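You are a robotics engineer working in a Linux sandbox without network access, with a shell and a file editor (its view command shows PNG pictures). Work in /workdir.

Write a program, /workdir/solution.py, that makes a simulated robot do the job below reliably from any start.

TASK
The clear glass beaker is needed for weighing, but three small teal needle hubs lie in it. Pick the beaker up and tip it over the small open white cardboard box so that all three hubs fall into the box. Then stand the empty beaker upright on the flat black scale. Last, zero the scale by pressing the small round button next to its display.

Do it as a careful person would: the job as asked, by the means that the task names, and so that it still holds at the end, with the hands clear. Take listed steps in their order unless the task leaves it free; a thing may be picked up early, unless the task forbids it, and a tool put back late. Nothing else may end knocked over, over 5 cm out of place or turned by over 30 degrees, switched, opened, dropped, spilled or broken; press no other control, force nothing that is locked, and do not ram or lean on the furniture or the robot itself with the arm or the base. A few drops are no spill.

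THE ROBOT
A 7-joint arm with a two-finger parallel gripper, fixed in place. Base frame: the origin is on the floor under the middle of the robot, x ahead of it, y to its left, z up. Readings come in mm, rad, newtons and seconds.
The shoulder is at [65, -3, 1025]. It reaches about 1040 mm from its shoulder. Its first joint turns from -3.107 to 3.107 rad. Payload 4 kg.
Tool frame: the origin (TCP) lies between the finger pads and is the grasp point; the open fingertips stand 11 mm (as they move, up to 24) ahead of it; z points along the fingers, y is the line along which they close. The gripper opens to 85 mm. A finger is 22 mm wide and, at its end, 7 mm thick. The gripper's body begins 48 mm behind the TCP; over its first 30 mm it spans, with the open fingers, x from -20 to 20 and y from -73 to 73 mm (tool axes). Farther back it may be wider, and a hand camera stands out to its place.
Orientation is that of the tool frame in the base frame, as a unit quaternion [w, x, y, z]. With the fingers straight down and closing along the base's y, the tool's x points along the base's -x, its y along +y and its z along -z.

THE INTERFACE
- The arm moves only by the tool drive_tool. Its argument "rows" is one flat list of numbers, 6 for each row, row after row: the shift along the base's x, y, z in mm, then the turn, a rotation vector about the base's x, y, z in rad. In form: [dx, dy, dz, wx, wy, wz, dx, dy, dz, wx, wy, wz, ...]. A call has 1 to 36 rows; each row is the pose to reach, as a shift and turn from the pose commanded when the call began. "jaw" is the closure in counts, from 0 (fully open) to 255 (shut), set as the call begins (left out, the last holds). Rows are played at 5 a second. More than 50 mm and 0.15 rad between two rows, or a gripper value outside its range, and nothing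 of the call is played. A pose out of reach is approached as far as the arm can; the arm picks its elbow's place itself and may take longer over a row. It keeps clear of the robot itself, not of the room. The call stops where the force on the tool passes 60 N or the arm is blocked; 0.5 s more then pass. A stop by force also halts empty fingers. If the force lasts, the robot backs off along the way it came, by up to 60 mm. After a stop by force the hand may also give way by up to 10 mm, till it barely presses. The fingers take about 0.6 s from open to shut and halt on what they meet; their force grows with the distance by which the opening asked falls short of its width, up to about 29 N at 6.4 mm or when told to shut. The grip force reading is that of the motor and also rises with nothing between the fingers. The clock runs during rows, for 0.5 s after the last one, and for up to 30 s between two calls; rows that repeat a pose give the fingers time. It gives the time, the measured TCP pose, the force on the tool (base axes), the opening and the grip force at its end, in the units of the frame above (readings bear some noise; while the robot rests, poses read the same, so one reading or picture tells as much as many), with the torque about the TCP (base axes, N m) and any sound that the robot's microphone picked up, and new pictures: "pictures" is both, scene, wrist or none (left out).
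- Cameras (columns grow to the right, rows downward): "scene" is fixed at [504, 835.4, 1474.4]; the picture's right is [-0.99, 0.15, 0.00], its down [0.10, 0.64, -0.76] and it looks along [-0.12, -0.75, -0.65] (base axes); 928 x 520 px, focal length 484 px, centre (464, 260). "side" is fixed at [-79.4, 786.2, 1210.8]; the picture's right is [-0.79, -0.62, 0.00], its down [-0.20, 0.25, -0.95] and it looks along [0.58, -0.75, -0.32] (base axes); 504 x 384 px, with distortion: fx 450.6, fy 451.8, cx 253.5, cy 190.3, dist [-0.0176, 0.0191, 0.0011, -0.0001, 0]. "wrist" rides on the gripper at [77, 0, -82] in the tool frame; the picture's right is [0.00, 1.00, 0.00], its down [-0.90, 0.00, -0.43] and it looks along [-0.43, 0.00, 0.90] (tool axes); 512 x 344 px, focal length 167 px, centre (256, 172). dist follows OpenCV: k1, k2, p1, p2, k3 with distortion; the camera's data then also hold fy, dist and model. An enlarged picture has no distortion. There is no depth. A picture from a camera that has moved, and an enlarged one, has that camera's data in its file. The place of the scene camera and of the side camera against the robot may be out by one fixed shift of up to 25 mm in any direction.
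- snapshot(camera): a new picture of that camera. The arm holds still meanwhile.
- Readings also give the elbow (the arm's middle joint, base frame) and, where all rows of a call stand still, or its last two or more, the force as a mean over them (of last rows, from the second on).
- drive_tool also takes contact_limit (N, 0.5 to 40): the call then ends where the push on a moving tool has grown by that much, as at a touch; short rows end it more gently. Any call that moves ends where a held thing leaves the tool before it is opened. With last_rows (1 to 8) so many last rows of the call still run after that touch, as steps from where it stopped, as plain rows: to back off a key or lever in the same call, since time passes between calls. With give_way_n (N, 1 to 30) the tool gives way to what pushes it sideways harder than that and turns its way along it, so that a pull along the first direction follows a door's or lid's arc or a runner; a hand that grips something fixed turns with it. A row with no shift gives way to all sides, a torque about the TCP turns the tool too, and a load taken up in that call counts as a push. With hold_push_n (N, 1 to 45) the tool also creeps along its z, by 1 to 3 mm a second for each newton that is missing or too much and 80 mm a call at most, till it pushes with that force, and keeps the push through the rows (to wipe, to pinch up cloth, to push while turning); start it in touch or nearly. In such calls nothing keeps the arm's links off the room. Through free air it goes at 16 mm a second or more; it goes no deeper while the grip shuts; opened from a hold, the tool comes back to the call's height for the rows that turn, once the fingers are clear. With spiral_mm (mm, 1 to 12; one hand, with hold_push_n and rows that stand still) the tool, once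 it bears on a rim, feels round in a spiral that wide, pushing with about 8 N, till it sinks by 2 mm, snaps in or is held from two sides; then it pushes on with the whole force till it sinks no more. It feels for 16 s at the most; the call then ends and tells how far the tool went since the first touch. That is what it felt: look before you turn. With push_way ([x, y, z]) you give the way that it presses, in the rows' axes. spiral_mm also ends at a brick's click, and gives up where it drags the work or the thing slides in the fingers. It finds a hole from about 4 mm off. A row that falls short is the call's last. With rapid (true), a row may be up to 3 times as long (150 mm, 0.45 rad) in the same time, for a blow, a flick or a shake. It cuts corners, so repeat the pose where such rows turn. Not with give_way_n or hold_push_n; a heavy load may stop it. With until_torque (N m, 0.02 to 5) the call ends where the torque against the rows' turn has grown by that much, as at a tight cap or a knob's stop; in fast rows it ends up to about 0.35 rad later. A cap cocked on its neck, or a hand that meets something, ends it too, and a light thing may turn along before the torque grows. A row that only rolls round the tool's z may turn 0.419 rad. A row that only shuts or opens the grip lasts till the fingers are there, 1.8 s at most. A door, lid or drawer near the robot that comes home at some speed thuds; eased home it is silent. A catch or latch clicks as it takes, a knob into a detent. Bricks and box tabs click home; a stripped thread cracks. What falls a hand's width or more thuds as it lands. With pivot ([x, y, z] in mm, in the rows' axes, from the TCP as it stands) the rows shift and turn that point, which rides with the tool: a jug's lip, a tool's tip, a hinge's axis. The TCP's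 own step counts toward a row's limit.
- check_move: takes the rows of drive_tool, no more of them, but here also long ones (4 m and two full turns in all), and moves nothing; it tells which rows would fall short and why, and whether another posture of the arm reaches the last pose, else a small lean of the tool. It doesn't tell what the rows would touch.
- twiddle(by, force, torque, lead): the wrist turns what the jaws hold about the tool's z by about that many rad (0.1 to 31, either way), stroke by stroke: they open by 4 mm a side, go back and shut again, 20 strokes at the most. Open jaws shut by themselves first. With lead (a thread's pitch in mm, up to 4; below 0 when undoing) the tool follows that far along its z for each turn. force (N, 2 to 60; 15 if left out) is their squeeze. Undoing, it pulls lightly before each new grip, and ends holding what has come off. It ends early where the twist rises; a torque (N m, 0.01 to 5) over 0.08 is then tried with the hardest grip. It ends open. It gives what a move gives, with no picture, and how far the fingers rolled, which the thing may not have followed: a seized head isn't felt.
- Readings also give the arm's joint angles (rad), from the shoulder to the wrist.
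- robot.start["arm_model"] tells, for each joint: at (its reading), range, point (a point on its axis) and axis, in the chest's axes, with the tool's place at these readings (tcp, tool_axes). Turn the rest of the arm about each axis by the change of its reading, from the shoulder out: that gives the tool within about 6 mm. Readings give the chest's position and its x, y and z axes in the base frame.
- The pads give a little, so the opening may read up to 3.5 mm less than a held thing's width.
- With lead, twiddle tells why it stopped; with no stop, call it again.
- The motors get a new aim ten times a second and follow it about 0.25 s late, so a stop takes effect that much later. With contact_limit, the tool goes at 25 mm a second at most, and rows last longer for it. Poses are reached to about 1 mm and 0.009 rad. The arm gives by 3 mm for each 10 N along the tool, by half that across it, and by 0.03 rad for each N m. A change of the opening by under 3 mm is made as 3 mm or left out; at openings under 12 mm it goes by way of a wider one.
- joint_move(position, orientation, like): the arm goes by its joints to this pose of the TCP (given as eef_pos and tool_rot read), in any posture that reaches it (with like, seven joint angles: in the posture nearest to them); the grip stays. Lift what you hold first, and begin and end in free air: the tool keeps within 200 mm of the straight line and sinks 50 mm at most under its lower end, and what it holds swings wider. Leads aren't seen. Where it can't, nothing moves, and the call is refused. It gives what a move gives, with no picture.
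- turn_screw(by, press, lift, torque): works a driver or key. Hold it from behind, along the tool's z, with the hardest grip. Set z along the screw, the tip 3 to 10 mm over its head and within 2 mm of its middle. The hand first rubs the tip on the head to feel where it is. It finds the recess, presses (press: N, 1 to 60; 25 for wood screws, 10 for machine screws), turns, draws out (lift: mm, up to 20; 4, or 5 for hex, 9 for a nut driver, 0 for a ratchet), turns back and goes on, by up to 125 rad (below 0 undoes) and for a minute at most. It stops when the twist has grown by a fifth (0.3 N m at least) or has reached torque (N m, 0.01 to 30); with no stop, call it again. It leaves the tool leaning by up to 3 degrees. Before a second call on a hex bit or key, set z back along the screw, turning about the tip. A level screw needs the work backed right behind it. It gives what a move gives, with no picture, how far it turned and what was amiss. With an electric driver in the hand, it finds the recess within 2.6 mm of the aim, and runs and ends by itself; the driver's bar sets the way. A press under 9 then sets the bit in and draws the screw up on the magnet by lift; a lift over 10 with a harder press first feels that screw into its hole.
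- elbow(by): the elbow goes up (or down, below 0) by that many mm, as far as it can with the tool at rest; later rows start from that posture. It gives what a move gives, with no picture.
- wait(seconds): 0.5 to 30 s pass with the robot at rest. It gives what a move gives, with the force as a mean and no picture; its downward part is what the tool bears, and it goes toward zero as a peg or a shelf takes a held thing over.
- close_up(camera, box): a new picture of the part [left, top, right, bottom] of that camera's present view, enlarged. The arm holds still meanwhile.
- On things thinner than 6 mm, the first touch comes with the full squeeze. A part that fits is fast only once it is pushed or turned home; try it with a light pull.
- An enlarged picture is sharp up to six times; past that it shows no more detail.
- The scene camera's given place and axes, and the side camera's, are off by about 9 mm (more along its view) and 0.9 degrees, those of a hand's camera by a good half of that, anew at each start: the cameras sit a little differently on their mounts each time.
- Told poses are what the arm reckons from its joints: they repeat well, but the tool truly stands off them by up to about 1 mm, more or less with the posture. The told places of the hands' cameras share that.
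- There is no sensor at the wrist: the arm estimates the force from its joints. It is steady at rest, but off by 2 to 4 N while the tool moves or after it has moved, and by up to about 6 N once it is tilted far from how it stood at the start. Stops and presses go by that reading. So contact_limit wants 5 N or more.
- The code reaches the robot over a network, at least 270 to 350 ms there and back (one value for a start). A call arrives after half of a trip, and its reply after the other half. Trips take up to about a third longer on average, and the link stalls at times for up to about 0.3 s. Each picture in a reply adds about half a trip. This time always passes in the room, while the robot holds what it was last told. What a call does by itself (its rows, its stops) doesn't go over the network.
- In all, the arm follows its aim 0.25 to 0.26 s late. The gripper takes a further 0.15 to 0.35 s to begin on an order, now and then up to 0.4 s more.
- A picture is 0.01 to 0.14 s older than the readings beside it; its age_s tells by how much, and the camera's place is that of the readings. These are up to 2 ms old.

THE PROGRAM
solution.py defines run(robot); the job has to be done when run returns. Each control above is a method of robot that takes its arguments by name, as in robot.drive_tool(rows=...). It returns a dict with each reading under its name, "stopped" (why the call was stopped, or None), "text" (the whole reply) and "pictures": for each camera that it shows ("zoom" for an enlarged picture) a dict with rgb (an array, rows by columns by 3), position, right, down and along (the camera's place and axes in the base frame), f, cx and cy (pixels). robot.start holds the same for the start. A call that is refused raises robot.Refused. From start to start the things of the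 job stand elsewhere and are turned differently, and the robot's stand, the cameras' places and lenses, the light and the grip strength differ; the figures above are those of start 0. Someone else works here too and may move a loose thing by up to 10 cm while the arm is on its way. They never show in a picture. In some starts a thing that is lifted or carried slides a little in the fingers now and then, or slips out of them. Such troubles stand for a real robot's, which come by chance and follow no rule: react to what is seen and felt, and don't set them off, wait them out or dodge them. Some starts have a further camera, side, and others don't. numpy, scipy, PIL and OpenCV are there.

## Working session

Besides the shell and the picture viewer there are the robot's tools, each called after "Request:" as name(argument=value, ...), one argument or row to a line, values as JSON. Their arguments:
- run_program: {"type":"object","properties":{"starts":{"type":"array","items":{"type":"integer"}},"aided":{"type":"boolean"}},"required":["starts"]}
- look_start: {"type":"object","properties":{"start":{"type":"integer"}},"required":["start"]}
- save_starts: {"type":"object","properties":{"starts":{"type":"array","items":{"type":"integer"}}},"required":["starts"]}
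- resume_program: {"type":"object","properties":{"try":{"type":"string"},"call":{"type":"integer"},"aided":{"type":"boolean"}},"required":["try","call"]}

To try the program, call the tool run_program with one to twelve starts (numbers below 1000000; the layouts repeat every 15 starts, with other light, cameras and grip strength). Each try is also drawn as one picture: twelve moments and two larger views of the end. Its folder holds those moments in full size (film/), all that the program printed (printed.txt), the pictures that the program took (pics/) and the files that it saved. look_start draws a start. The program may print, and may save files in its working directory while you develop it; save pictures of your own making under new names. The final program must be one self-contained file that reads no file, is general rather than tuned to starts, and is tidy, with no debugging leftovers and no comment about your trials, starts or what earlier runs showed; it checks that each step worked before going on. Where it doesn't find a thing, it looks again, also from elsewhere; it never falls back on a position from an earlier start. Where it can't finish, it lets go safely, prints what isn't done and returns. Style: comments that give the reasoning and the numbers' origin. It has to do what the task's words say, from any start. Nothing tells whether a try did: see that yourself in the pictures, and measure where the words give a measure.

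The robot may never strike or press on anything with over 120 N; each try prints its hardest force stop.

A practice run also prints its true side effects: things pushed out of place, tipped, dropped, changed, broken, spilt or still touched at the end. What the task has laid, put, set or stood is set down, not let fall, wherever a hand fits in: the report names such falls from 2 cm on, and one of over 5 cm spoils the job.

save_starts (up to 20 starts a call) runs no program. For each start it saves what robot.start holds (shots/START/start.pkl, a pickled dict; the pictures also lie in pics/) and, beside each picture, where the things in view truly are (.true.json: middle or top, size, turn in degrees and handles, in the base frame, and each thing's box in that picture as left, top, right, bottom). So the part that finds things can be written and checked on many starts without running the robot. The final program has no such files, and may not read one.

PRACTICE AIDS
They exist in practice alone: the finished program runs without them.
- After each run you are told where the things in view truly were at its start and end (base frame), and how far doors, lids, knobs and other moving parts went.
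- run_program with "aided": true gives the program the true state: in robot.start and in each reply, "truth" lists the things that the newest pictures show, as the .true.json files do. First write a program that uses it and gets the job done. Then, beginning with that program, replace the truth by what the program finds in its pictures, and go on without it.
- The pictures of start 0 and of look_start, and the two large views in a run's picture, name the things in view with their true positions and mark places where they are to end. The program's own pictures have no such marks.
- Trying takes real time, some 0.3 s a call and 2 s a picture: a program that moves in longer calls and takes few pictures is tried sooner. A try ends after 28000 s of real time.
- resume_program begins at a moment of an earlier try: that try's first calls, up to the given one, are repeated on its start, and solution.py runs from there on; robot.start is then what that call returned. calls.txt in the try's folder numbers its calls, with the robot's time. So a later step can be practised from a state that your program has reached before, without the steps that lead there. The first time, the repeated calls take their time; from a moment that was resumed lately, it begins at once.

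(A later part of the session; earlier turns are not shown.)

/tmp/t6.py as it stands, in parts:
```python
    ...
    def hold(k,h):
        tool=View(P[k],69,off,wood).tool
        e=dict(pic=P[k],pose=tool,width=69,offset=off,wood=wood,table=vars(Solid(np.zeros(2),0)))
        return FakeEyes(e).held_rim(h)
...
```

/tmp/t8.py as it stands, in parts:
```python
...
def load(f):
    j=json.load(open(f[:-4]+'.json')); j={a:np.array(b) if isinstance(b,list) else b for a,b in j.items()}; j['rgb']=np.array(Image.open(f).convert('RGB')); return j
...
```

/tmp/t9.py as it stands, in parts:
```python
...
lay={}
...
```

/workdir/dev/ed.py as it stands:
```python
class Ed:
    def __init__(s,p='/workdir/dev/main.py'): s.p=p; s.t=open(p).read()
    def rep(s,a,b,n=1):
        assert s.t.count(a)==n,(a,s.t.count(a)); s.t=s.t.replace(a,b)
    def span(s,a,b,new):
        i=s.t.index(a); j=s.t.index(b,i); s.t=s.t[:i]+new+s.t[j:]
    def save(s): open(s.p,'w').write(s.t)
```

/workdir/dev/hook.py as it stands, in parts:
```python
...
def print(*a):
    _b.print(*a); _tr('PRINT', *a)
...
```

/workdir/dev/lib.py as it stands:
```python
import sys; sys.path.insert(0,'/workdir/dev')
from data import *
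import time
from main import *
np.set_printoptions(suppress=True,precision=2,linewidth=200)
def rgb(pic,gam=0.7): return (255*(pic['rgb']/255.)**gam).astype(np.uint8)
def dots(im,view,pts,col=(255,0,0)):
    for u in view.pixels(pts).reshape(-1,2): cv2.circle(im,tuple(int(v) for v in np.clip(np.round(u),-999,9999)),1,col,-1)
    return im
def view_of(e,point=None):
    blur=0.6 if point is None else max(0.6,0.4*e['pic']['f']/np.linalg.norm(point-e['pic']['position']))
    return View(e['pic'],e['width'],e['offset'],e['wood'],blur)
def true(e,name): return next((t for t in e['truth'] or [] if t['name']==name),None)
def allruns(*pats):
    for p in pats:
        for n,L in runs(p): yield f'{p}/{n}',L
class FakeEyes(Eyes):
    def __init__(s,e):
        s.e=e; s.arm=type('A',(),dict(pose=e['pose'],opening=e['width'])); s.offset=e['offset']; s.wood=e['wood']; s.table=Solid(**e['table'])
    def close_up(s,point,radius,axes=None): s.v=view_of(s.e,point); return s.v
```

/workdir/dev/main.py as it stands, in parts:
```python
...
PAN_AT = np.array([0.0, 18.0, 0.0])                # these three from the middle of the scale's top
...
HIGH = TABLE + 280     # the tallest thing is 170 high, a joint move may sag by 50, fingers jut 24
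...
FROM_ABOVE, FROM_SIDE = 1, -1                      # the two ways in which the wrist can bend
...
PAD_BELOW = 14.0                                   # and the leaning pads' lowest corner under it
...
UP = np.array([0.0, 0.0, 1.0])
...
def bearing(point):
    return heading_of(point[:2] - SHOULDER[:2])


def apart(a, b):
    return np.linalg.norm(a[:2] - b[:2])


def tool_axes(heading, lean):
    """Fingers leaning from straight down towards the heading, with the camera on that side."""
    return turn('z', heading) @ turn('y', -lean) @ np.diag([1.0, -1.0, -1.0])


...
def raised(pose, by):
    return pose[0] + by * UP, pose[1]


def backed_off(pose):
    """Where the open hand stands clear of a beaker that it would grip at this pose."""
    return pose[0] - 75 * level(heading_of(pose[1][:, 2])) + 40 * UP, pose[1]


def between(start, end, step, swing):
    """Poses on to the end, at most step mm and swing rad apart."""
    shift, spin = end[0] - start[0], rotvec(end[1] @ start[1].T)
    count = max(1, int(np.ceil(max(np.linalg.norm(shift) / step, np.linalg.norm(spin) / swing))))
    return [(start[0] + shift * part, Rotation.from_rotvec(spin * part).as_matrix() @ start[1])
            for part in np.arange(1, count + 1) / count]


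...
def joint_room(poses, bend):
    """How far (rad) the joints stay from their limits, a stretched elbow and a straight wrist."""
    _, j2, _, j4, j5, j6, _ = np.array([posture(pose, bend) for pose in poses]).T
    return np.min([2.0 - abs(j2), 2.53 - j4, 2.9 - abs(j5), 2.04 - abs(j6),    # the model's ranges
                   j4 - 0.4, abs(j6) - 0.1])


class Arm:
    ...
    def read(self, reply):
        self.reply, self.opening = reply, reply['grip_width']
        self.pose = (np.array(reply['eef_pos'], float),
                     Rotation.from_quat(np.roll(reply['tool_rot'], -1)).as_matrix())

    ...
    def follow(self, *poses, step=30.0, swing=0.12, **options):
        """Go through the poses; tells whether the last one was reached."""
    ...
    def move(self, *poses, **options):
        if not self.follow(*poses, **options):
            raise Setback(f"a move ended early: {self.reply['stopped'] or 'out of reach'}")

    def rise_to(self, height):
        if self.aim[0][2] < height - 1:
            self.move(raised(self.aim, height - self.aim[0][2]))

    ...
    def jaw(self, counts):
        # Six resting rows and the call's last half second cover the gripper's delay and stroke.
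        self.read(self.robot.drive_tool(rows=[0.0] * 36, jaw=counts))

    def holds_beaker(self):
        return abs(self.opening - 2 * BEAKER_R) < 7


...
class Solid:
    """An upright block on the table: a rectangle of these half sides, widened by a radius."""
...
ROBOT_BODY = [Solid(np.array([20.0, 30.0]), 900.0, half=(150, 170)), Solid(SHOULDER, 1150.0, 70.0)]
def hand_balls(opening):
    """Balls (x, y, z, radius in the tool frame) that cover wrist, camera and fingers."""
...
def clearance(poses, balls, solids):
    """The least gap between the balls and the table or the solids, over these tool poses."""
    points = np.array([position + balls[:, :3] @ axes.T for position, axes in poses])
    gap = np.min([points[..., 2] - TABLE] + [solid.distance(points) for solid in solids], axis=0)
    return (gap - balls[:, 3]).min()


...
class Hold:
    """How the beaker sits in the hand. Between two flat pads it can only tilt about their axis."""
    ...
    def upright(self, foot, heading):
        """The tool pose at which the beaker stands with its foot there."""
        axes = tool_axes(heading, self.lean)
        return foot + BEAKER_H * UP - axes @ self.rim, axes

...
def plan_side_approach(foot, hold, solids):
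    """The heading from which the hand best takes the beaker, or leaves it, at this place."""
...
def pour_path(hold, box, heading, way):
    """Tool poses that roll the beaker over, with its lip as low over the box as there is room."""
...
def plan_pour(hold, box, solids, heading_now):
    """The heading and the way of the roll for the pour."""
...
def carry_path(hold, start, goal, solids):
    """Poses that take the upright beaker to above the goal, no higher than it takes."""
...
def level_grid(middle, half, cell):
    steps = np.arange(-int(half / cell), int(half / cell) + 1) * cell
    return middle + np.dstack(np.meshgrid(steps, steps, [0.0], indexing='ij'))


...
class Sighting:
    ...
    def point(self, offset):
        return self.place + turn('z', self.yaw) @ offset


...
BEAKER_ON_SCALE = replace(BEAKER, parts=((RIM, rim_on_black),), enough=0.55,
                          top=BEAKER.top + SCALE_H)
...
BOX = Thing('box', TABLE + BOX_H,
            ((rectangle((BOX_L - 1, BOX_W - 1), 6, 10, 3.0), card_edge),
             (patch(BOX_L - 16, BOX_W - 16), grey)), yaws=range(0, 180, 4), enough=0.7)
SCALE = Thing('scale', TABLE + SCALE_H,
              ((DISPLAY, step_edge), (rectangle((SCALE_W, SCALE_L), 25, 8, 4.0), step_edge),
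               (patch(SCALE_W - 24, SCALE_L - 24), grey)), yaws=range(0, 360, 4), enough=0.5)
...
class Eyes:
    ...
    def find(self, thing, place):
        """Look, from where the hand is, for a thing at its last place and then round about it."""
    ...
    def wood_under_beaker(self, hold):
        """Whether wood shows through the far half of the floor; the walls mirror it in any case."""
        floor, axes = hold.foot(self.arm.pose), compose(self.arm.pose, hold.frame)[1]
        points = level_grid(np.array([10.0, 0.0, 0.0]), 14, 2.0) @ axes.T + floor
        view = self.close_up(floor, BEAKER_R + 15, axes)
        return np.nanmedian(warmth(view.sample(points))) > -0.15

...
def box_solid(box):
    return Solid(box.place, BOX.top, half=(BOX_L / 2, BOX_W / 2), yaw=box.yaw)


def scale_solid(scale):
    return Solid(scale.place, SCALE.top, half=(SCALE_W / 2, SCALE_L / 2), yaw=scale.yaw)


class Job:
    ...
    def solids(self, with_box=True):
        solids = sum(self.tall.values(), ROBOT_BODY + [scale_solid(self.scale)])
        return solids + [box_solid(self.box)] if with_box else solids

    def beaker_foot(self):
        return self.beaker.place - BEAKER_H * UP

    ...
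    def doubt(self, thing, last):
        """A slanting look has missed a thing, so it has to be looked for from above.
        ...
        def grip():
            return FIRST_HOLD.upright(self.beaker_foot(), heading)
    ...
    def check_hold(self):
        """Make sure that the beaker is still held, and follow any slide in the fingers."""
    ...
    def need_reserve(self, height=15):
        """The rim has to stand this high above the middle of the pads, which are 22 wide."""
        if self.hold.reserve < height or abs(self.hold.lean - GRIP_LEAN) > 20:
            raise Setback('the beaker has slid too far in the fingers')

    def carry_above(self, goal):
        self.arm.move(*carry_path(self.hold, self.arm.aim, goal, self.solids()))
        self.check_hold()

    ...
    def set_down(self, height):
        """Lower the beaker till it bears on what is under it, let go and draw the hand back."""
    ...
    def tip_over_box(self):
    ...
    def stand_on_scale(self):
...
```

Request:
run_program(
  starts=[214,300,301,302,303,304,305,306],
)

```text
start 214: the program ran to its end; ended at 188 s after 75 calls; force stops 0; side effects: none; picture: runs/017_start214/film.png
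truly, at the start (base frame, mm): lab beaker middle [413.0, 3.0, 797.0], turned 76.0 degrees; needle box middle [733.0, -52.0, 779.0], turned -86.0 degrees; kitchen scale pan top [415.0, 428.0, 768.0], turned 0.0 degrees; kitchen scale tare button middle [470.0, 324.0, 769.0], slid to -0.0 (shut 0.0, open 2.0)
truly, at the end (base frame, mm): lab beaker middle [416.0, 426.0, 815.0], turned 150.0 degrees; needle box middle [733.0, -52.0, 779.0], turned -86.0 degrees; kitchen scale pan top [415.0, 428.0, 768.0], turned 0.0 degrees; kitchen scale tare button middle [470.0, 324.0, 769.0], slid to -0.0 (shut 0.0, open 2.0); alcohol bottle cap middle [500.0, 250.0, 893.0], turned 10.0 degrees; alcohol bottle middle [500.0, 250.0, 824.0], turned 10.0 degrees; kitchen scale middle [415.0, 410.0, 759.0], turned 0.0 degrees; sharps bin flap middle [636.0, 328.0, 898.0], turned to 150.0 degrees (shut 0.0, open 150.0); sharps bin middle [650.0, 290.0, 817.0], turned 20.0 degrees
truly, parts that move: kitchen scale tare button slides from 0 (shut) to 2 (open) mm: -0 at the start, -0 to 0.5 on the way, -0 at the end; sharps bin flap turns from 0 (shut) to 150 (open) degrees: 150 at the start, 150 to 150 on the way, 150 at the end
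Done: empty the beaker
Done: get all three hubs into the box
Done: stand the beaker on the scale
Done: zero the scale

start 300: the program ran to its end; ended at 182 s after 75 calls; force stops 0; side effects: none; picture: runs/017_start300/film.png
truly, at the start (base frame, mm): lab beaker middle [414.0, -79.0, 797.0], turned -170.0 degrees; needle box middle [636.0, -83.0, 779.0], turned -76.0 degrees; kitchen scale pan top [465.0, 428.0, 768.0], turned 0.0 degrees; kitchen scale tare button middle [520.0, 324.0, 769.0], slid to -0.0 (shut 0.0, open 2.0); alcohol bottle cap middle [550.0, 250.0, 893.0], turned 10.0 degrees; alcohol bottle middle [550.0, 250.0, 824.0], turned 10.0 degrees
truly, at the end (base frame, mm): lab beaker middle [463.0, 432.0, 815.0], turned -82.0 degrees; needle box middle [636.0, -83.0, 779.0], turned -76.0 degrees; kitchen scale pan top [465.0, 428.0, 768.0], turned 0.0 degrees; kitchen scale tare button middle [520.0, 324.0, 769.0], slid to -0.0 (shut 0.0, open 2.0); alcohol bottle cap middle [550.0, 250.0, 893.0], turned 10.0 degrees; alcohol bottle middle [550.0, 250.0, 824.0], turned 10.0 degrees; kitchen scale middle [465.0, 410.0, 759.0], turned 0.0 degrees; sharps bin flap middle [686.0, 328.0, 898.0], turned to 150.0 degrees (shut 0.0, open 150.0); sharps bin middle [700.0, 290.0, 817.0], turned 20.0 degrees
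truly, parts that move: kitchen scale tare button slides from 0 (shut) to 2 (open) mm: -0 at the start, -0 to 1.2 on the way, -0 at the end; sharps bin flap turns from 0 (shut) to 150 (open) degrees: 150 at the start, 150 to 150 on the way, 150 at the end
Done: empty the beaker
Done: get all three hubs into the box
Done: stand the beaker on the scale
Done: zero the scale

start 301: the program ran to its end; ended at 183 s after 75 calls; force stops 0; side effects: none; picture: runs/017_start301/film.png
truly, at the start (base frame, mm): lab beaker middle [412.0, 48.0, 797.0], turned -7.0 degrees; needle box middle [622.0, -101.0, 779.0], turned 100.0 degrees; kitchen scale pan top [465.0, 428.0, 768.0], turned 0.0 degrees; kitchen scale tare button middle [520.0, 324.0, 769.0], slid to -0.0 (shut 0.0, open 2.0)
truly, at the end (base frame, mm): lab beaker middle [467.0, 428.0, 815.0], turned 61.0 degrees; needle box middle [622.0, -101.0, 779.0], turned 100.0 degrees; kitchen scale pan top [465.0, 428.0, 768.0], turned 0.0 degrees; kitchen scale tare button middle [520.0, 324.0, 769.0], slid to -0.0 (shut 0.0, open 2.0); alcohol bottle cap middle [550.0, 250.0, 893.0], turned 10.0 degrees; alcohol bottle middle [550.0, 250.0, 824.0], turned 10.0 degrees; kitchen scale middle [465.0, 410.0, 759.0], turned 0.0 degrees; sharps bin flap middle [686.0, 328.0, 898.0], turned to 150.0 degrees (shut 0.0, open 150.0); sharps bin middle [700.0, 290.0, 817.0], turned 20.0 degrees
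truly, parts that move: kitchen scale tare button slides from 0 (shut) to 2 (open) mm: -0 at the start, -0 to 1.4 on the way, -0 at the end; sharps bin flap turns from 0 (shut) to 150 (open) degrees: 150 at the start, 150 to 150 on the way, 150 at the end
Done: empty the beaker
Done: get all three hubs into the box
Done: stand the beaker on the scale
Done: zero the scale

start 302: the program ran to its end; ended at 187 s after 75 calls; force stops 0; side effects: none; picture: runs/017_start302/film.png
truly, at the start (base frame, mm): lab beaker middle [534.0, -81.0, 797.0], turned -120.0 degrees; needle box middle [789.0, -5.0, 779.0], turned -85.0 degrees; kitchen scale pan top [515.0, 428.0, 768.0], turned 0.0 degrees; kitchen scale tare button middle [570.0, 324.0, 769.0], slid to -0.0 (shut 0.0, open 2.0); alcohol bottle cap middle [600.0, 250.0, 893.0], turned 10.0 degrees; alcohol bottle middle [600.0, 250.0, 824.0], turned 10.0 degrees; sharps bin flap middle [736.0, 328.0, 898.0], turned to 150.0 degrees (shut 0.0, open 150.0)
truly, at the end (base frame, mm): lab beaker middle [515.0, 432.0, 815.0], turned -47.0 degrees; needle box middle [789.0, -5.0, 779.0], turned -85.0 degrees; kitchen scale pan top [515.0, 428.0, 768.0], turned 0.0 degrees; kitchen scale tare button middle [570.0, 324.0, 769.0], slid to -0.0 (shut 0.0, open 2.0); alcohol bottle cap middle [600.0, 250.0, 893.0], turned 10.0 degrees; alcohol bottle middle [600.0, 250.0, 824.0], turned 10.0 degrees; kitchen scale middle [515.0, 410.0, 759.0], turned 0.0 degrees; sharps bin flap middle [736.0, 328.0, 898.0], turned to 150.0 degrees (shut 0.0, open 150.0); sharps bin middle [750.0, 290.0, 817.0], turned 20.0 degrees
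truly, parts that move: kitchen scale tare button slides from 0 (shut) to 2 (open) mm: -0 at the start, -0 to 1.1 on the way, -0 at the end; sharps bin flap turns from 0 (shut) to 150 (open) degrees: 150 at the start, 150 to 150 on the way, 150 at the end
Done: empty the beaker
Done: get all three hubs into the box
Done: stand the beaker on the scale
Done: zero the scale

start 303: the program ran to its end; ended at 183 s after 75 calls; force stops 0; side effects: none; picture: runs/017_start303/film.png
truly, at the start (base frame, mm): lab beaker middle [577.0, -69.0, 797.0], turned -69.0 degrees; needle box middle [547.0, 64.0, 779.0], turned -120.0 degrees; kitchen scale pan top [465.0, 428.0, 768.0], turned 0.0 degrees; kitchen scale tare button middle [520.0, 324.0, 769.0], slid to -0.0 (shut 0.0, open 2.0); alcohol bottle cap middle [550.0, 250.0, 893.0], turned 10.0 degrees
truly, at the end (base frame, mm): lab beaker middle [465.0, 431.0, 815.0], turned -99.0 degrees; needle box middle [547.0, 64.0, 779.0], turned -120.0 degrees; broken needle hub middle [519.0, 54.0, 756.0], turned -137.0 degrees; kitchen scale pan top [465.0, 428.0, 768.0], turned 0.0 degrees; kitchen scale tare button middle [520.0, 324.0, 769.0], slid to -0.0 (shut 0.0, open 2.0); alcohol bottle cap middle [550.0, 250.0, 893.0], turned 10.0 degrees; alcohol bottle middle [550.0, 250.0, 824.0], turned 10.0 degrees; kitchen scale middle [465.0, 410.0, 759.0], turned 0.0 degrees; sharps bin flap middle [686.0, 328.0, 898.0], turned to 150.0 degrees (shut 0.0, open 150.0); sharps bin middle [700.0, 290.0, 817.0], turned 20.0 degrees
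truly, parts that move: kitchen scale tare button slides from 0 (shut) to 2 (open) mm: -0 at the start, -0 to 1.4 on the way, -0 at the end; sharps bin flap turns from 0 (shut) to 150 (open) degrees: 150 at the start, 150 to 150 on the way, 150 at the end
Done: empty the beaker
Done: get all three hubs into the box
Done: stand the beaker on the scale
Done: zero the scale

start 304: the program ran to its end; ended at 191 s after 75 calls; force stops 0; side effects: none; picture: runs/017_start304/film.png
truly, at the start (base frame, mm): lab beaker middle [413.0, 3.0, 797.0], turned 76.0 degrees; needle box middle [733.0, -52.0, 779.0], turned -86.0 degrees; kitchen scale pan top [415.0, 428.0, 768.0], turned 0.0 degrees; kitchen scale tare button middle [470.0, 324.0, 769.0], slid to -0.0 (shut 0.0, open 2.0); alcohol bottle cap middle [500.0, 250.0, 893.0], turned 10.0 degrees
truly, at the end (base frame, mm): lab beaker middle [415.0, 428.0, 815.0], turned 150.0 degrees; needle box middle [733.0, -52.0, 779.0], turned -86.0 degrees; kitchen scale pan top [415.0, 428.0, 768.0], turned 0.0 degrees; kitchen scale tare button middle [470.0, 324.0, 769.0], slid to -0.0 (shut 0.0, open 2.0); alcohol bottle cap middle [500.0, 250.0, 893.0], turned 10.0 degrees; alcohol bottle middle [500.0, 250.0, 824.0], turned 10.0 degrees; kitchen scale middle [415.0, 410.0, 759.0], turned 0.0 degrees; sharps bin flap middle [636.0, 328.0, 898.0], turned to 150.0 degrees (shut 0.0, open 150.0); sharps bin middle [650.0, 290.0, 817.0], turned 20.0 degrees
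truly, parts that move: kitchen scale tare button slides from 0 (shut) to 2 (open) mm: -0 at the start, -0 to 1.4 on the way, -0 at the end; sharps bin flap turns from 0 (shut) to 150 (open) degrees: 150 at the start, 150 to 150 on the way, 150 at the end
Done: empty the beaker
Done: get all three hubs into the box
Done: stand the beaker on the scale
Done: zero the scale

start 305: the program ran to its end; ended at 399 s after 157 calls; force stops 0; side effects: none; picture: runs/017_start305/film.png
truly, at the start (base frame, mm): lab beaker middle [600.0, 65.0, 797.0], turned 86.0 degrees; needle box middle [723.0, 42.0, 779.0], turned 41.0 degrees; kitchen scale pan top [515.0, 428.0, 768.0], turned 0.0 degrees; kitchen scale tare button middle [570.0, 324.0, 769.0], slid to -0.0 (shut 0.0, open 2.0); alcohol bottle cap middle [600.0, 250.0, 893.0], turned 10.0 degrees; alcohol bottle middle [600.0, 250.0, 824.0], turned 10.0 degrees
truly, at the end (base frame, mm): lab beaker middle [524.0, 427.0, 815.0], turned 155.0 degrees; needle box middle [723.0, 42.0, 779.0], turned 41.0 degrees; kitchen scale pan top [515.0, 428.0, 768.0], turned 0.0 degrees; kitchen scale tare button middle [570.0, 324.0, 769.0], slid to -0.0 (shut 0.0, open 2.0); alcohol bottle cap middle [600.0, 250.0, 893.0], turned 10.0 degrees; alcohol bottle middle [600.0, 250.0, 824.0], turned 10.0 degrees; kitchen scale middle [515.0, 410.0, 759.0], turned 0.0 degrees; sharps bin flap middle [736.0, 328.0, 898.0], turned to 150.0 degrees (shut 0.0, open 150.0); sharps bin middle [750.0, 290.0, 817.0], turned 20.0 degrees
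truly, parts that move: kitchen scale tare button slides from 0 (shut) to 2 (open) mm: -0 at the start, -0 to 1.5 on the way, -0 at the end; sharps bin flap turns from 0 (shut) to 150 (open) degrees: 150 at the start, 150 to 150 on the way, 150 at the end
Setback: the beaker has slid too far in the fingers.
Setback: the beaker has slid too far in the fingers.
The beaker is set down where it is: a move ended early: stopped in row 1: the held thing left the tool; the commanded pose is now the measured one.
Done: empty the beaker
Done: get all three hubs into the box
Done: stand the beaker on the scale
Done: zero the scale

start 306: the program ran to its end; ended at 194 s after 75 calls; force stops 0; side effects: none; picture: runs/017_start306/film.png
truly, at the start (base frame, mm): lab beaker middle [498.0, -2.0, 797.0], turned 29.0 degrees; needle box middle [831.0, -11.0, 779.0], turned 151.0 degrees; kitchen scale pan top [465.0, 478.0, 768.0], turned 0.0 degrees; kitchen scale tare button middle [520.0, 374.0, 769.0], slid to -0.0 (shut 0.0, open 2.0)
truly, at the end (base frame, mm): lab beaker middle [467.0, 479.0, 815.0], turned 100.0 degrees; needle box middle [831.0, -11.0, 779.0], turned 151.0 degrees; kitchen scale pan top [465.0, 478.0, 768.0], turned 0.0 degrees; kitchen scale tare button middle [520.0, 374.0, 769.0], slid to -0.0 (shut 0.0, open 2.0); alcohol bottle cap middle [550.0, 300.0, 893.0], turned 10.0 degrees; alcohol bottle middle [550.0, 300.0, 824.0], turned 10.0 degrees; kitchen scale middle [465.0, 460.0, 759.0], turned 0.0 degrees; sharps bin flap middle [686.0, 378.0, 898.0], turned to 150.0 degrees (shut 0.0, open 150.0); sharps bin middle [700.0, 340.0, 817.0], turned 20.0 degrees
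truly, parts that move: kitchen scale tare button slides from 0 (shut) to 2 (open) mm: -0 at the start, -0 to 0.9 on the way, -0 at the end; sharps bin flap turns from 0 (shut) to 150 (open) degrees: 150 at the start, 150 to 150 on the way, 150 at the end
Done: empty the beaker
Done: get all three hubs into the box
Done: stand the beaker on the scale
Done: zero the scale
```

```bash
cd /workdir; python3 - <<'E'
import glob,cv2,numpy as np,json
p=sorted(glob.glob('/workdir/runs/017_start305/pics/*zoom*.png')); print(len(p))
ims=[]
for k,f in enumerate(p):
    if not (13<=k<=17 or 29<=k<=46): continue
    im=cv2.resize(cv2.imread(f),(280,188)); cv2.putText(im,str(k),(4,20),0,0.7,(0,0,255),2); ims.append(im)
    print(k,f[-12:-9],json.load(open(f[:-4]+'.json'))['position'],end='; ')
while len(ims)%6: ims.append(ims[0]*0)
cv2.imwrite('/tmp/b.png',np.vstack([np.hstack(ims[k:k+6]) for k in range(0,len(ims),6)]))
E
echo; awk '$1>=28 && $1<=100 {printf "%s:%s:%s ", $1,$2,substr($4,1,5)}' runs/017_start305/calls.txt; ls runs/017_start305/film
```

```text
69
13 037 [551.5, 92.4, 909.3]; 14 039 [551.5, 92.9, 909.4]; 15 042 [551.6, 92.6, 929.0]; 16 053 [346.8, 200.0, 1190.4]; 17 054 [346.9, 200.1, 1190.3]; 29 084 [557.2, 89.5, 909.3]; 30 087 [557.2, 89.7, 909.6]; 31 089 [557.7, 89.2, 929.5]; 32 091 [656.5, 22.1, 1048.6]; 33 095 [571.3, 82.9, 1052.7]; 34 097 [577.3, 79.1, 1003.7]; 35 108 [426.1, 354.9, 1166.5]; 36 109 [426.2, 354.9, 1166.4]; 37 111 [426.4, -0.2, 1169.0]; 38 112 [426.5, -0.1, 1168.8]; 39 115 [563.5, -144.4, 1160.4]; 40 116 [563.4, -144.3, 1160.6]; 41 118 [726.1, 277.5, 1123.3]; 42 121 [586.3, 241.4, 1123.6]; 43 123 [497.7, 389.5, 1123.0]; 44 126 [698.1, 37.3, 1123.6]; 45 128 [579.3, 46.1, 1123.2]; 46 133 [494.0, 121.4, 1024.0]; 
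28:86.3:close 29:89.0:drive 30:89.4:close 31:91.4:drive 32:91.7:close 33:94.1:drive 34:96.7:drive 35:98.7:drive 36:101.0:drive 37:103.1:drive 38:106.4:drive 39:112.1:joint 40:112.5:close 41:113.0:close 42:117.8:joint 43:118.1:close 44:118.7:close 45:127.4:joint 46:127.8:close 47:128.3:close 48:137.9:joint 49:138.3:close 50:142.5:joint 51:142.9:close 52:151.9:joint 53:152.3:close 54:159.1:joint 55:159.4:close 56:168.5:joint 57:168.9:close 58:175.0:joint 59:178.5:drive 60:180.3:drive 61:180.7:close 62:182.3:drive 63:182.7:close 64:185.8:drive 65:186.2:close 66:188.8:drive 67:189.2:close 68:191.2:drive 69:191.5:close 70:197.1:drive 71:197.5:close 72:199.2:drive 73:202.5:drive 74:202.9:close 75:204.5:drive 76:204.8:close 77:206.1:drive 78:210.6:drive 79:213.4:drive 80:215.5:drive 81:217.4:drive 82:219.5:drive 83:222.8:drive 84:227.9:joint 85:228.3:close 86:228.8:close 87:231.9:joint 88:232.3:close 89:232.8:close 90:239.9:joint 91:240.3:close 92:240.8:close 93:252.0:joint 94:252.4:close 95:256.5:joint 96:256.8:close 97:265.7:joint 98:266.1:close 99:272.3:joint 100:272.8:close 00_0s.png
01_36s.png
02_69s.png
03_86s.png
04_103s.png
05_127s.png
06_169s.png
07_199s.png
08_240s.png
09_287s.png
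10_348s.png
11_399s.png
```

View /tmp/b.png

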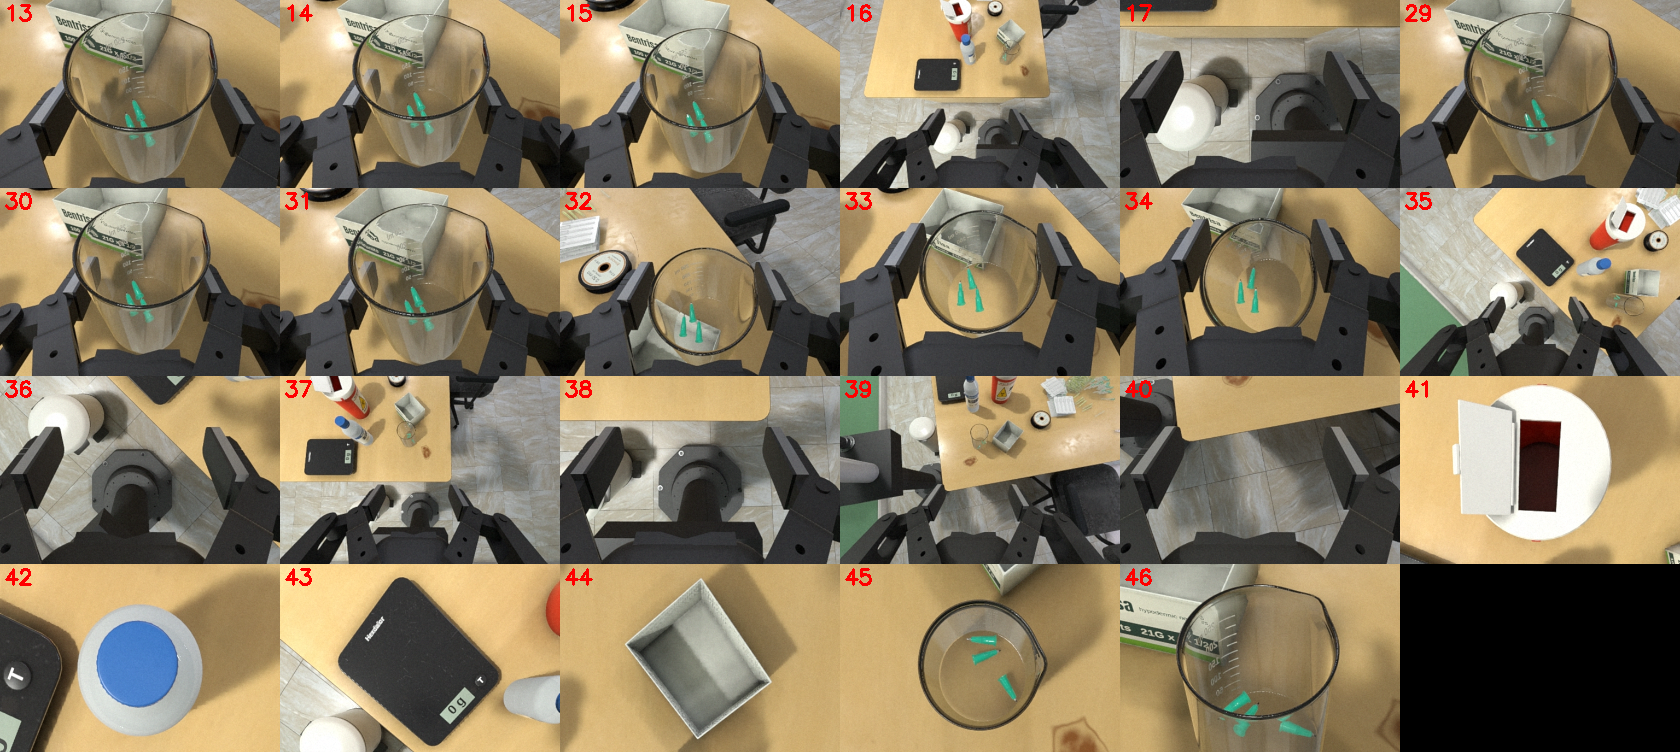

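```bash
cd /workdir; cat > solution.py <<'E'
def show(r):
    print({k:r.get(k) for k in ('time','eef_pos','grip_width','finger_force','wrist_force','stopped')}, [l for l in r['text'].split('\n') if 'heard' in l])
    for t in r.get('truth') or []:
        if 'beaker' in t['name']: print('   ',t['centre'],t.get('tilt'),t.get('foot_top_z'))
def run(robot):
    show(robot.start)
    show(robot.snapshot(camera='wrist'))
    show(robot.wait(seconds=1.0))
    show(robot.snapshot(camera='wrist'))
E
```

```text
(no output)
```

Request:
resume_program(
  try="017_start305",
  call=77,
  aided=true,
)

```text
start 305: the program ran to its end; ended at 209 s after 3 calls; force stops 0; side effects: none; picture: runs/018_start305/film.png
truly, at the start (base frame, mm): lab beaker middle [600.0, 65.0, 797.0], turned 86.0 degrees; needle box middle [723.0, 42.0, 779.0], turned 41.0 degrees; kitchen scale pan top [515.0, 428.0, 768.0], turned 0.0 degrees; kitchen scale tare button middle [570.0, 324.0, 769.0], slid to -0.0 (shut 0.0, open 2.0); alcohol bottle cap middle [600.0, 250.0, 893.0], turned 10.0 degrees; alcohol bottle middle [600.0, 250.0, 824.0], turned 10.0 degrees
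truly, at the end (base frame, mm): lab beaker middle [595.0, 47.0, 797.0], turned 93.0 degrees; needle box middle [723.0, 42.0, 779.0], turned 41.0 degrees; kitchen scale pan top [515.0, 428.0, 768.0], turned 0.0 degrees; kitchen scale tare button middle [570.0, 324.0, 769.0], slid to -0.0 (shut 0.0, open 2.0); alcohol bottle cap middle [600.0, 250.0, 893.0], turned 10.0 degrees; alcohol bottle middle [600.0, 250.0, 824.0], turned 10.0 degrees; sharps bin middle [750.0, 290.0, 817.0], turned 20.0 degrees; sharps bin flap middle [736.0, 328.0, 898.0], turned to 150.0 degrees (shut 0.0, open 150.0); fishing line spool middle [915.0, 112.0, 760.0], turned 30.0 degrees; kitchen scale middle [515.0, 410.0, 759.0], turned 0.0 degrees
truly, parts that move: kitchen scale tare button slides from 0 (shut) to 2 (open) mm: -0 at the start, -0 to -0 on the way, -0 at the end; sharps bin flap turns from 0 (shut) to 150 (open) degrees: 150 at the start, 150 to 150 on the way, 150 at the end
{'time': 206.1, 'eef_pos': [608.7, 61.7, 901.1], 'grip_width': 20.1, 'finger_force': 2.2, 'wrist_force': [-2.7, -3.1, -0.6], 'stopped': 'stopped in row 1: the held thing left the tool; the commanded pose is now the measured one'} []
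    [595.0, 47.0, 798.0] 0 [750.0, 845.0]
{'time': None, 'eef_pos': None, 'grip_width': None, 'finger_force': None, 'wrist_force': None, 'stopped': None} []
    [595.0, 47.0, 797.0] 0 [750.0, 845.0]
{'time': 208.6, 'eef_pos': [608.7, 61.6, 901.2], 'grip_width': 0.0, 'finger_force': 20.1, 'wrist_force': [-3.0, -2.8, -0.1], 'stopped': None} []
    [595.0, 47.0, 797.0] 0 [750.0, 845.0]
{'time': None, 'eef_pos': None, 'grip_width': None, 'finger_force': None, 'wrist_force': None, 'stopped': None} []
    [595.0, 47.0, 797.0] 0 [750.0, 845.0]
```

```bash
cd /workdir; cp dev/main.py solution.py; ls -d runs/018*; ls runs/018*/pics
```

```text
runs/018_start305
100_wrist.json
100_wrist.png
102_wrist.json
102_wrist.png
```

```bash
cd /workdir; cat > /tmp/t10.py <<'E'
exec(open('/tmp/t9.py').read().split("print(sorted(lay))")[0])
for k,T in sorted(lay.items()):
    c=lambda n:np.array(T[n]['centre'],float)
    box=box_solid(Sighting(c('needle box'),T['needle box']['yaw'],1)); sc=Sighting(np.append(c('kitchen scale')[:2],768),0,1)
    sol=ROBOT_BODY+[scale_solid(sc),Solid(c('sharps bin'),920,75),Solid(c('alcohol bottle'),870,31),Solid(c('alcohol bottle'),901,17)]
    foot=np.append(c('lab beaker')[:2],750); out=[]
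    for gh in (58,50,46):
        H=Hold(Hold(None,70).axis*(95-gh)+(0,0,4),70); r=f'{gh}:'
        for f in (foot,sc.point(PAN_AT)):
            h=plan_side_approach(f,H,sol+[box]); g=H.upright(f,h); b=backed_off(g); ps=[g,*between(g,b,40,1),raised(b,75),raised(g,90)]
            r+=f' {h-bearing(f):4.0f} g{clearance(ps,hand_balls(85),sol+[box]):.0f} r{joint_room(ps,-1):.2f}'
        pl=plan_pour(H,box,sol,h); r+=f' pour r{joint_room(pour_path(H,box,*pl),-1):.2f}'
        out.append(r)
    print(f'{k:2d}',' | '.join(out))
E
python3 /tmp/t10.py
```

```text
 0 58:  -60 g36 r0.29  -30 g38 r0.27 pour r0.43 | 50:  -60 g28 r0.29  -30 g31 r0.27 pour r0.45 | 46:  -60 g24 r0.29  -30 g27 r0.26 pour r0.46
 1 58:  -60 g36 r0.28  -30 g38 r0.27 pour r0.40 | 50:  -60 g28 r0.28  -30 g31 r0.27 pour r0.42 | 46:  -60 g24 r0.28  -30 g27 r0.26 pour r0.43
 2 58:  -45 g36 r0.31  -25 g38 r0.27 pour r0.73 | 50:  -45 g28 r0.31  -25 g30 r0.27 pour r0.73 | 46:  -45 g24 r0.31  -25 g26 r0.27 pour r0.72
 3 58:   55 g27 r0.60  -30 g38 r0.27 pour r0.40 | 50:   55 g27 r0.60  -30 g31 r0.27 pour r0.41 | 46:   55 g24 r0.60  -30 g27 r0.26 pour r0.42
 4 58:  -60 g36 r0.27  -35 g38 r0.28 pour r0.56 | 50:  -60 g28 r0.27  -35 g31 r0.28 pour r0.58 | 46:  -60 g24 r0.27  -35 g27 r0.28 pour r0.59
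 5 58:  -35 g36 r0.25  -25 g38 r0.27 pour r0.53 | 50:  -35 g28 r0.25  -25 g30 r0.27 pour r0.55 | 46:  -35 g24 r0.25  -25 g26 r0.27 pour r0.55
 6 58:  -50 g36 r0.30  -25 g37 r0.28 pour r0.73 | 50:  -50 g28 r0.30  -25 g29 r0.28 pour r0.73 | 46:  -50 g24 r0.30  -25 g25 r0.28 pour r0.73
 7 58:  -50 g36 r0.32  -35 g39 r0.27 pour r0.51 | 50:  -50 g28 r0.32  -35 g32 r0.27 pour r0.53 | 46:  -50 g24 r0.33  -35 g28 r0.27 pour r0.54
 8 58:  -40 g25 r0.22  -35 g38 r0.28 pour r0.47 | 50:  -40 g25 r0.22  -35 g31 r0.28 pour r0.49 | 46:  -40 g24 r0.22  -35 g27 r0.28 pour r0.49
 9 58:  -45 g36 r0.25  -35 g38 r0.28 pour r0.43 | 50:  -45 g28 r0.25  -35 g31 r0.28 pour r0.45 | 46:  -45 g24 r0.25  -35 g27 r0.28 pour r0.45
10 58:  -60 g36 r0.31  -25 g37 r0.28 pour r0.64 | 50:  -60 g28 r0.31  -25 g29 r0.28 pour r0.66 | 46:  -60 g24 r0.31  -25 g25 r0.28 pour r0.67
11 58:  -35 g28 r0.25  -35 g39 r0.27 pour r0.45 | 50:  -35 g28 r0.25  -35 g32 r0.27 pour r0.46 | 46:  -35 g24 r0.25  -35 g28 r0.27 pour r0.47
12 58:  -50 g36 r0.32  -35 g39 r0.27 pour r0.44 | 50:  -50 g28 r0.32  -35 g32 r0.27 pour r0.46 | 46:  -50 g24 r0.32  -35 g28 r0.27 pour r0.47
13 58:  -50 g36 r0.31  -35 g39 r0.27 pour r0.47 | 50:  -50 g28 r0.31  -35 g32 r0.27 pour r0.49 | 46:  -50 g24 r0.32  -35 g28 r0.27 pour r0.50
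14 58:  -25 g25 r0.28  -30 g38 r0.27 pour r0.63 | 50:  -25 g25 r0.28  -30 g31 r0.27 pour r0.39 | 46:  -25 g24 r0.28  -30 g27 r0.26 pour r0.40
```

```bash
cd /workdir; cp dev/main.py dev/main_v3.py; cat > /tmp/e.py <<'E'
import sys; sys.path.insert(0,'dev')
from ed import Ed
e=Ed()
e.rep('''# The grip. At 70 from the vertical the wrist clears the table and the box. 58 up the beaker is
# above its centre of mass and leaves 37 to slide; 4 ahead keeps the spout off the palm.
GRIP_LEAN, GRIP_HEIGHT, GRIP_AHEAD = 70.0, 58.0, 4.0
''','''# The grip. At 70 from the vertical the wrist clears the table and the box. 48 up the beaker is
# just above its centre of mass and leaves 47 to slide; 4 ahead keeps the wall off the palm.
GRIP_LEAN, GRIP_HEIGHT, GRIP_AHEAD = 70.0, 48.0, 4.0
''')
e.rep('the camera, from 70 higher,','the camera, from 85 higher,')
e.rep('5.0, 130.0, 11, 70.0','5.0, 130.0, 11, 85.0')
e.rep('level_grid(np.array([10.0, 0.0, 0.0]), 14, 2.0)','level_grid(np.array([16.0, 0.0, 0.0]), 14, 2.0)')
e.rep('''    def need_reserve(self, height=15):
        """The rim has to stand this high above the middle of the pads, which are 22 wide."""
''','''    def need_reserve(self, height=22):
        """The rim has to stand this high above the middle of the pads: by default, their width."""
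''')
e.span('''    def carry_above(self, goal):''','''    def set_down''','''    def carry_above(self, goal):
        """Lift the beaker and, if it is still held well, take it across."""
        path = carry_path(self.hold, self.arm.aim, goal, self.solids())
        self.arm.move(path[0])
        self.check_hold()
        self.need_reserve()
        self.arm.move(*path)
        self.check_hold()

    def at_beakers_place(self):
        return (self.beaker and self.arm.bend == FROM_SIDE
                and apart(self.arm.aim[0], self.beaker.place) < 25)

    def bring_back(self):
        """Take the beaker to just above where it stood, in one go: it may be hanging by its lip."""
        here, hover = self.arm.aim, self.beaker_foot() + 15 * UP
        if not self.at_beakers_place():
            goal = self.hold.upright(hover, plan_side_approach(hover, self.hold, self.solids()))
            # With the TCP 130 above the box, the beaker clears it at any roll.
            clear = raised(here, max(0, BOX.top + 130 - here[0][2]))
            upright = clear[0], tool_axes(self.arm.heading, self.hold.lean)
            self.arm.move(clear, upright, *carry_path(self.hold, upright, goal, self.solids()), goal)
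        elif self.hold.foot(here)[2] > hover[2]:
            self.arm.move(self.hold.upright(hover, self.arm.heading))

''')
e.span('''        at_home = (self.beaker and''','''        self.arm.rise_to(HIGH)

    # The steps''','''        if self.hold and self.arm.holds_beaker():
            try:
                self.bring_back()
            except Setback as why:
                print(f'The beaker could not be brought back: {why}.')
        if self.hold and self.arm.holds_beaker():
            self.set_down(self.beaker_foot()[2])
        else:
            self.hold = None
            self.arm.jaw(0)
            if self.at_beakers_place():
                self.arm.follow(backed_off(self.arm.aim), step=15)
''')
e.span('''    def stand_on_scale(self):''','''        seen = self.eyes.find(BEAKER_ON_SCALE, pan)''','''    def stand_on_scale(self):
        pan = self.scale.point(PAN_AT)
        heading = plan_side_approach(pan, self.hold, self.solids())

        def hover():
            """Upright, 30 above the pan; down to 12 as the beaker comes to hang by its lip."""
            height = np.clip(self.hold.reserve + PAD_BELOW, 12, 30)
            return self.hold.upright(pan + height * UP, heading)
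        self.carry_above(hover())
        self.arm.move(hover())
        self.check_hold()
        if self.eyes.wood_under_beaker(self.hold):
            self.doubt(SCALE, self.scale)
        self.arm.move(hover())
        self.set_down(pan[2])
''')
e.rep('''    def tip_over_box(self):
        self.need_reserve()
''','''    def tip_over_box(self):
''')
e.rep('for attempt in range(6):','for attempt in range(8):')
e.save()
E
python3 /tmp/e.py; awk 'length>100{print FNR": "$0}' dev/main.py; cat dev/main.py dev/hook.py > solution.py; python3 -c "import solution"
```

```text
1023:             self.arm.move(clear, upright, *carry_path(self.hold, upright, goal, self.solids()), goal)
```

Request:
run_program(
  starts=[105,305,214,14,11],
  aided=true,
)

```text
start 105: the program ran to its end; ended at 187 s after 78 calls; force stops 0; side effects: none; picture: runs/019_start105/film.png
truly, at the start (base frame, mm): lab beaker middle [414.0, -79.0, 797.0], turned -170.0 degrees; needle box middle [636.0, -83.0, 779.0], turned -76.0 degrees; kitchen scale pan top [465.0, 428.0, 768.0], turned 0.0 degrees; kitchen scale tare button middle [520.0, 324.0, 769.0], slid to -0.0 (shut 0.0, open 2.0); alcohol bottle cap middle [550.0, 250.0, 893.0], turned 10.0 degrees; alcohol bottle middle [550.0, 250.0, 824.0], turned 10.0 degrees; sharps bin flap middle [686.0, 328.0, 898.0], turned to 150.0 degrees (shut 0.0, open 150.0)
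truly, at the end (base frame, mm): lab beaker middle [465.0, 432.0, 815.0], turned -81.0 degrees; needle box middle [636.0, -83.0, 779.0], turned -76.0 degrees; kitchen scale pan top [465.0, 428.0, 768.0], turned 0.0 degrees; kitchen scale tare button middle [520.0, 324.0, 769.0], slid to -0.0 (shut 0.0, open 2.0); alcohol bottle cap middle [550.0, 250.0, 893.0], turned 10.0 degrees; alcohol bottle middle [550.0, 250.0, 824.0], turned 10.0 degrees; kitchen scale middle [465.0, 410.0, 759.0], turned 0.0 degrees; sharps bin flap middle [686.0, 328.0, 898.0], turned to 150.0 degrees (shut 0.0, open 150.0); sharps bin middle [700.0, 290.0, 817.0], turned 20.0 degrees
truly, parts that move: kitchen scale tare button slides from 0 (shut) to 2 (open) mm: -0 at the start, -0 to 1.3 on the way, -0 at the end; sharps bin flap turns from 0 (shut) to 150 (open) degrees: 150 at the start, 150 to 150 on the way, 150 at the end
Done: empty the beaker
Done: get all three hubs into the box
Done: stand the beaker on the scale
Done: zero the scale

start 305: the program ran to its end; ended at 185 s after 78 calls; force stops 0; side effects: none; picture: runs/019_start305/film.png
truly, at the start (base frame, mm): lab beaker middle [600.0, 65.0, 797.0], turned 86.0 degrees; needle box middle [723.0, 42.0, 779.0], turned 41.0 degrees; kitchen scale pan top [515.0, 428.0, 768.0], turned 0.0 degrees; kitchen scale tare button middle [570.0, 324.0, 769.0], slid to -0.0 (shut 0.0, open 2.0); alcohol bottle cap middle [600.0, 250.0, 893.0], turned 10.0 degrees; alcohol bottle middle [600.0, 250.0, 824.0], turned 10.0 degrees
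truly, at the end (base frame, mm): lab beaker middle [519.0, 425.0, 815.0], turned 138.0 degrees; needle box middle [723.0, 42.0, 779.0], turned 41.0 degrees; kitchen scale pan top [515.0, 428.0, 768.0], turned 0.0 degrees; kitchen scale tare button middle [570.0, 324.0, 769.0], slid to -0.0 (shut 0.0, open 2.0); alcohol bottle cap middle [600.0, 250.0, 893.0], turned 10.0 degrees; alcohol bottle middle [600.0, 250.0, 824.0], turned 10.0 degrees; kitchen scale middle [515.0, 410.0, 759.0], turned 0.0 degrees; sharps bin flap middle [736.0, 328.0, 898.0], turned to 150.0 degrees (shut 0.0, open 150.0); sharps bin middle [750.0, 290.0, 817.0], turned 20.0 degrees
truly, parts that move: kitchen scale tare button slides from 0 (shut) to 2 (open) mm: -0 at the start, -0 to 1.4 on the way, -0 at the end; sharps bin flap turns from 0 (shut) to 150 (open) degrees: 150 at the start, 150 to 150 on the way, 150 at the end
Done: empty the beaker
Done: get all three hubs into the box
Done: stand the beaker on the scale
Done: zero the scale

start 214: the program ran to its end; ended at 186 s after 78 calls; force stops 0; side effects: none; picture: runs/019_start214/film.png
truly, at the start (base frame, mm): lab beaker middle [413.0, 3.0, 797.0], turned 76.0 degrees; needle box middle [733.0, -52.0, 779.0], turned -86.0 degrees; kitchen scale pan top [415.0, 428.0, 768.0], turned 0.0 degrees; kitchen scale tare button middle [470.0, 324.0, 769.0], slid to -0.0 (shut 0.0, open 2.0)
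truly, at the end (base frame, mm): lab beaker middle [417.0, 427.0, 815.0], turned 150.0 degrees; needle box middle [733.0, -52.0, 779.0], turned -86.0 degrees; kitchen scale pan top [415.0, 428.0, 768.0], turned 0.0 degrees; kitchen scale tare button middle [470.0, 324.0, 769.0], slid to -0.0 (shut 0.0, open 2.0); alcohol bottle cap middle [500.0, 250.0, 893.0], turned 10.0 degrees; alcohol bottle middle [500.0, 250.0, 824.0], turned 10.0 degrees; kitchen scale middle [415.0, 410.0, 759.0], turned 0.0 degrees; sharps bin flap middle [636.0, 328.0, 898.0], turned to 150.0 degrees (shut 0.0, open 150.0); sharps bin middle [650.0, 290.0, 817.0], turned 20.0 degrees
truly, parts that move: kitchen scale tare button slides from 0 (shut) to 2 (open) mm: -0 at the start, -0 to 0.8 on the way, -0 at the end; sharps bin flap turns from 0 (shut) to 150 (open) degrees: 150 at the start, 150 to 150 on the way, 150 at the end
Done: empty the beaker
Done: get all three hubs into the box
Done: stand the beaker on the scale
Done: zero the scale

start 14: the program ran to its end; ended at 273 s after 115 calls; force stops 0; side effects: none; picture: runs/019_start14/film.png
truly, at the start (base frame, mm): lab beaker middle [683.0, 78.0, 797.0], turned 122.0 degrees; needle box middle [543.0, -43.0, 779.0], turned -102.0 degrees; kitchen scale pan top [465.0, 428.0, 768.0], turned 0.0 degrees; kitchen scale tare button middle [520.0, 324.0, 769.0], slid to -0.0 (shut 0.0, open 2.0); alcohol bottle cap middle [550.0, 250.0, 893.0], turned 10.0 degrees; alcohol bottle middle [550.0, 250.0, 824.0], turned 10.0 degrees; sharps bin flap middle [686.0, 328.0, 898.0], turned to 150.0 degrees (shut 0.0, open 150.0); kitchen scale middle [465.0, 410.0, 759.0], turned 0.0 degrees
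truly, at the end (base frame, mm): lab beaker middle [467.0, 426.0, 815.0], turned 146.0 degrees; needle box middle [543.0, -43.0, 779.0], turned -102.0 degrees; kitchen scale pan top [465.0, 428.0, 768.0], turned 0.0 degrees; kitchen scale tare button middle [520.0, 324.0, 769.0], slid to -0.0 (shut 0.0, open 2.0); alcohol bottle cap middle [550.0, 250.0, 893.0], turned 10.0 degrees; alcohol bottle middle [550.0, 250.0, 824.0], turned 10.0 degrees; kitchen scale middle [465.0, 410.0, 759.0], turned 0.0 degrees; sharps bin flap middle [686.0, 328.0, 898.0], turned to 150.0 degrees (shut 0.0, open 150.0); sharps bin middle [700.0, 290.0, 817.0], turned 20.0 degrees
truly, parts that move: kitchen scale tare button slides from 0 (shut) to 2 (open) mm: -0 at the start, -0 to 1.3 on the way, -0 at the end; sharps bin flap turns from 0 (shut) to 150 (open) degrees: 150 at the start, 150 to 150 on the way, 150 at the end
Setback: the beaker has slid too far in the fingers.
Done: empty the beaker
Done: get all three hubs into the box
Done: stand the beaker on the scale
Done: zero the scale

start 11: the program ran to its end; ended at 175 s after 78 calls; force stops 0; side effects: none; picture: runs/019_start11/film.png
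truly, at the start (base frame, mm): lab beaker middle [606.0, -16.0, 797.0], turned 57.0 degrees; needle box middle [629.0, -143.0, 779.0], turned -109.0 degrees; kitchen scale pan top [465.0, 378.0, 768.0], turned 0.0 degrees; kitchen scale tare button middle [520.0, 274.0, 769.0], slid to -0.0 (shut 0.0, open 2.0)
truly, at the end (base frame, mm): lab beaker middle [468.0, 379.0, 815.0], turned 114.0 degrees; needle box middle [629.0, -143.0, 779.0], turned -108.0 degrees; kitchen scale pan top [465.0, 378.0, 768.0], turned 0.0 degrees; kitchen scale tare button middle [520.0, 274.0, 769.0], slid to -0.0 (shut 0.0, open 2.0); alcohol bottle cap middle [550.0, 200.0, 893.0], turned 10.0 degrees; alcohol bottle middle [550.0, 200.0, 824.0], turned 10.0 degrees; kitchen scale middle [465.0, 360.0, 759.0], turned 0.0 degrees; sharps bin flap middle [686.0, 278.0, 898.0], turned to 150.0 degrees (shut 0.0, open 150.0); sharps bin middle [700.0, 240.0, 817.0], turned 20.0 degrees
truly, parts that move: kitchen scale tare button slides from 0 (shut) to 2 (open) mm: -0 at the start, -0 to 1.4 on the way, -0 at the end; sharps bin flap turns from 0 (shut) to 150 (open) degrees: 150 at the start, 150 to 150 on the way, 150 at the end
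Done: empty the beaker
Done: get all three hubs into the box
Done: stand the beaker on the scale
Done: zero the scale
```

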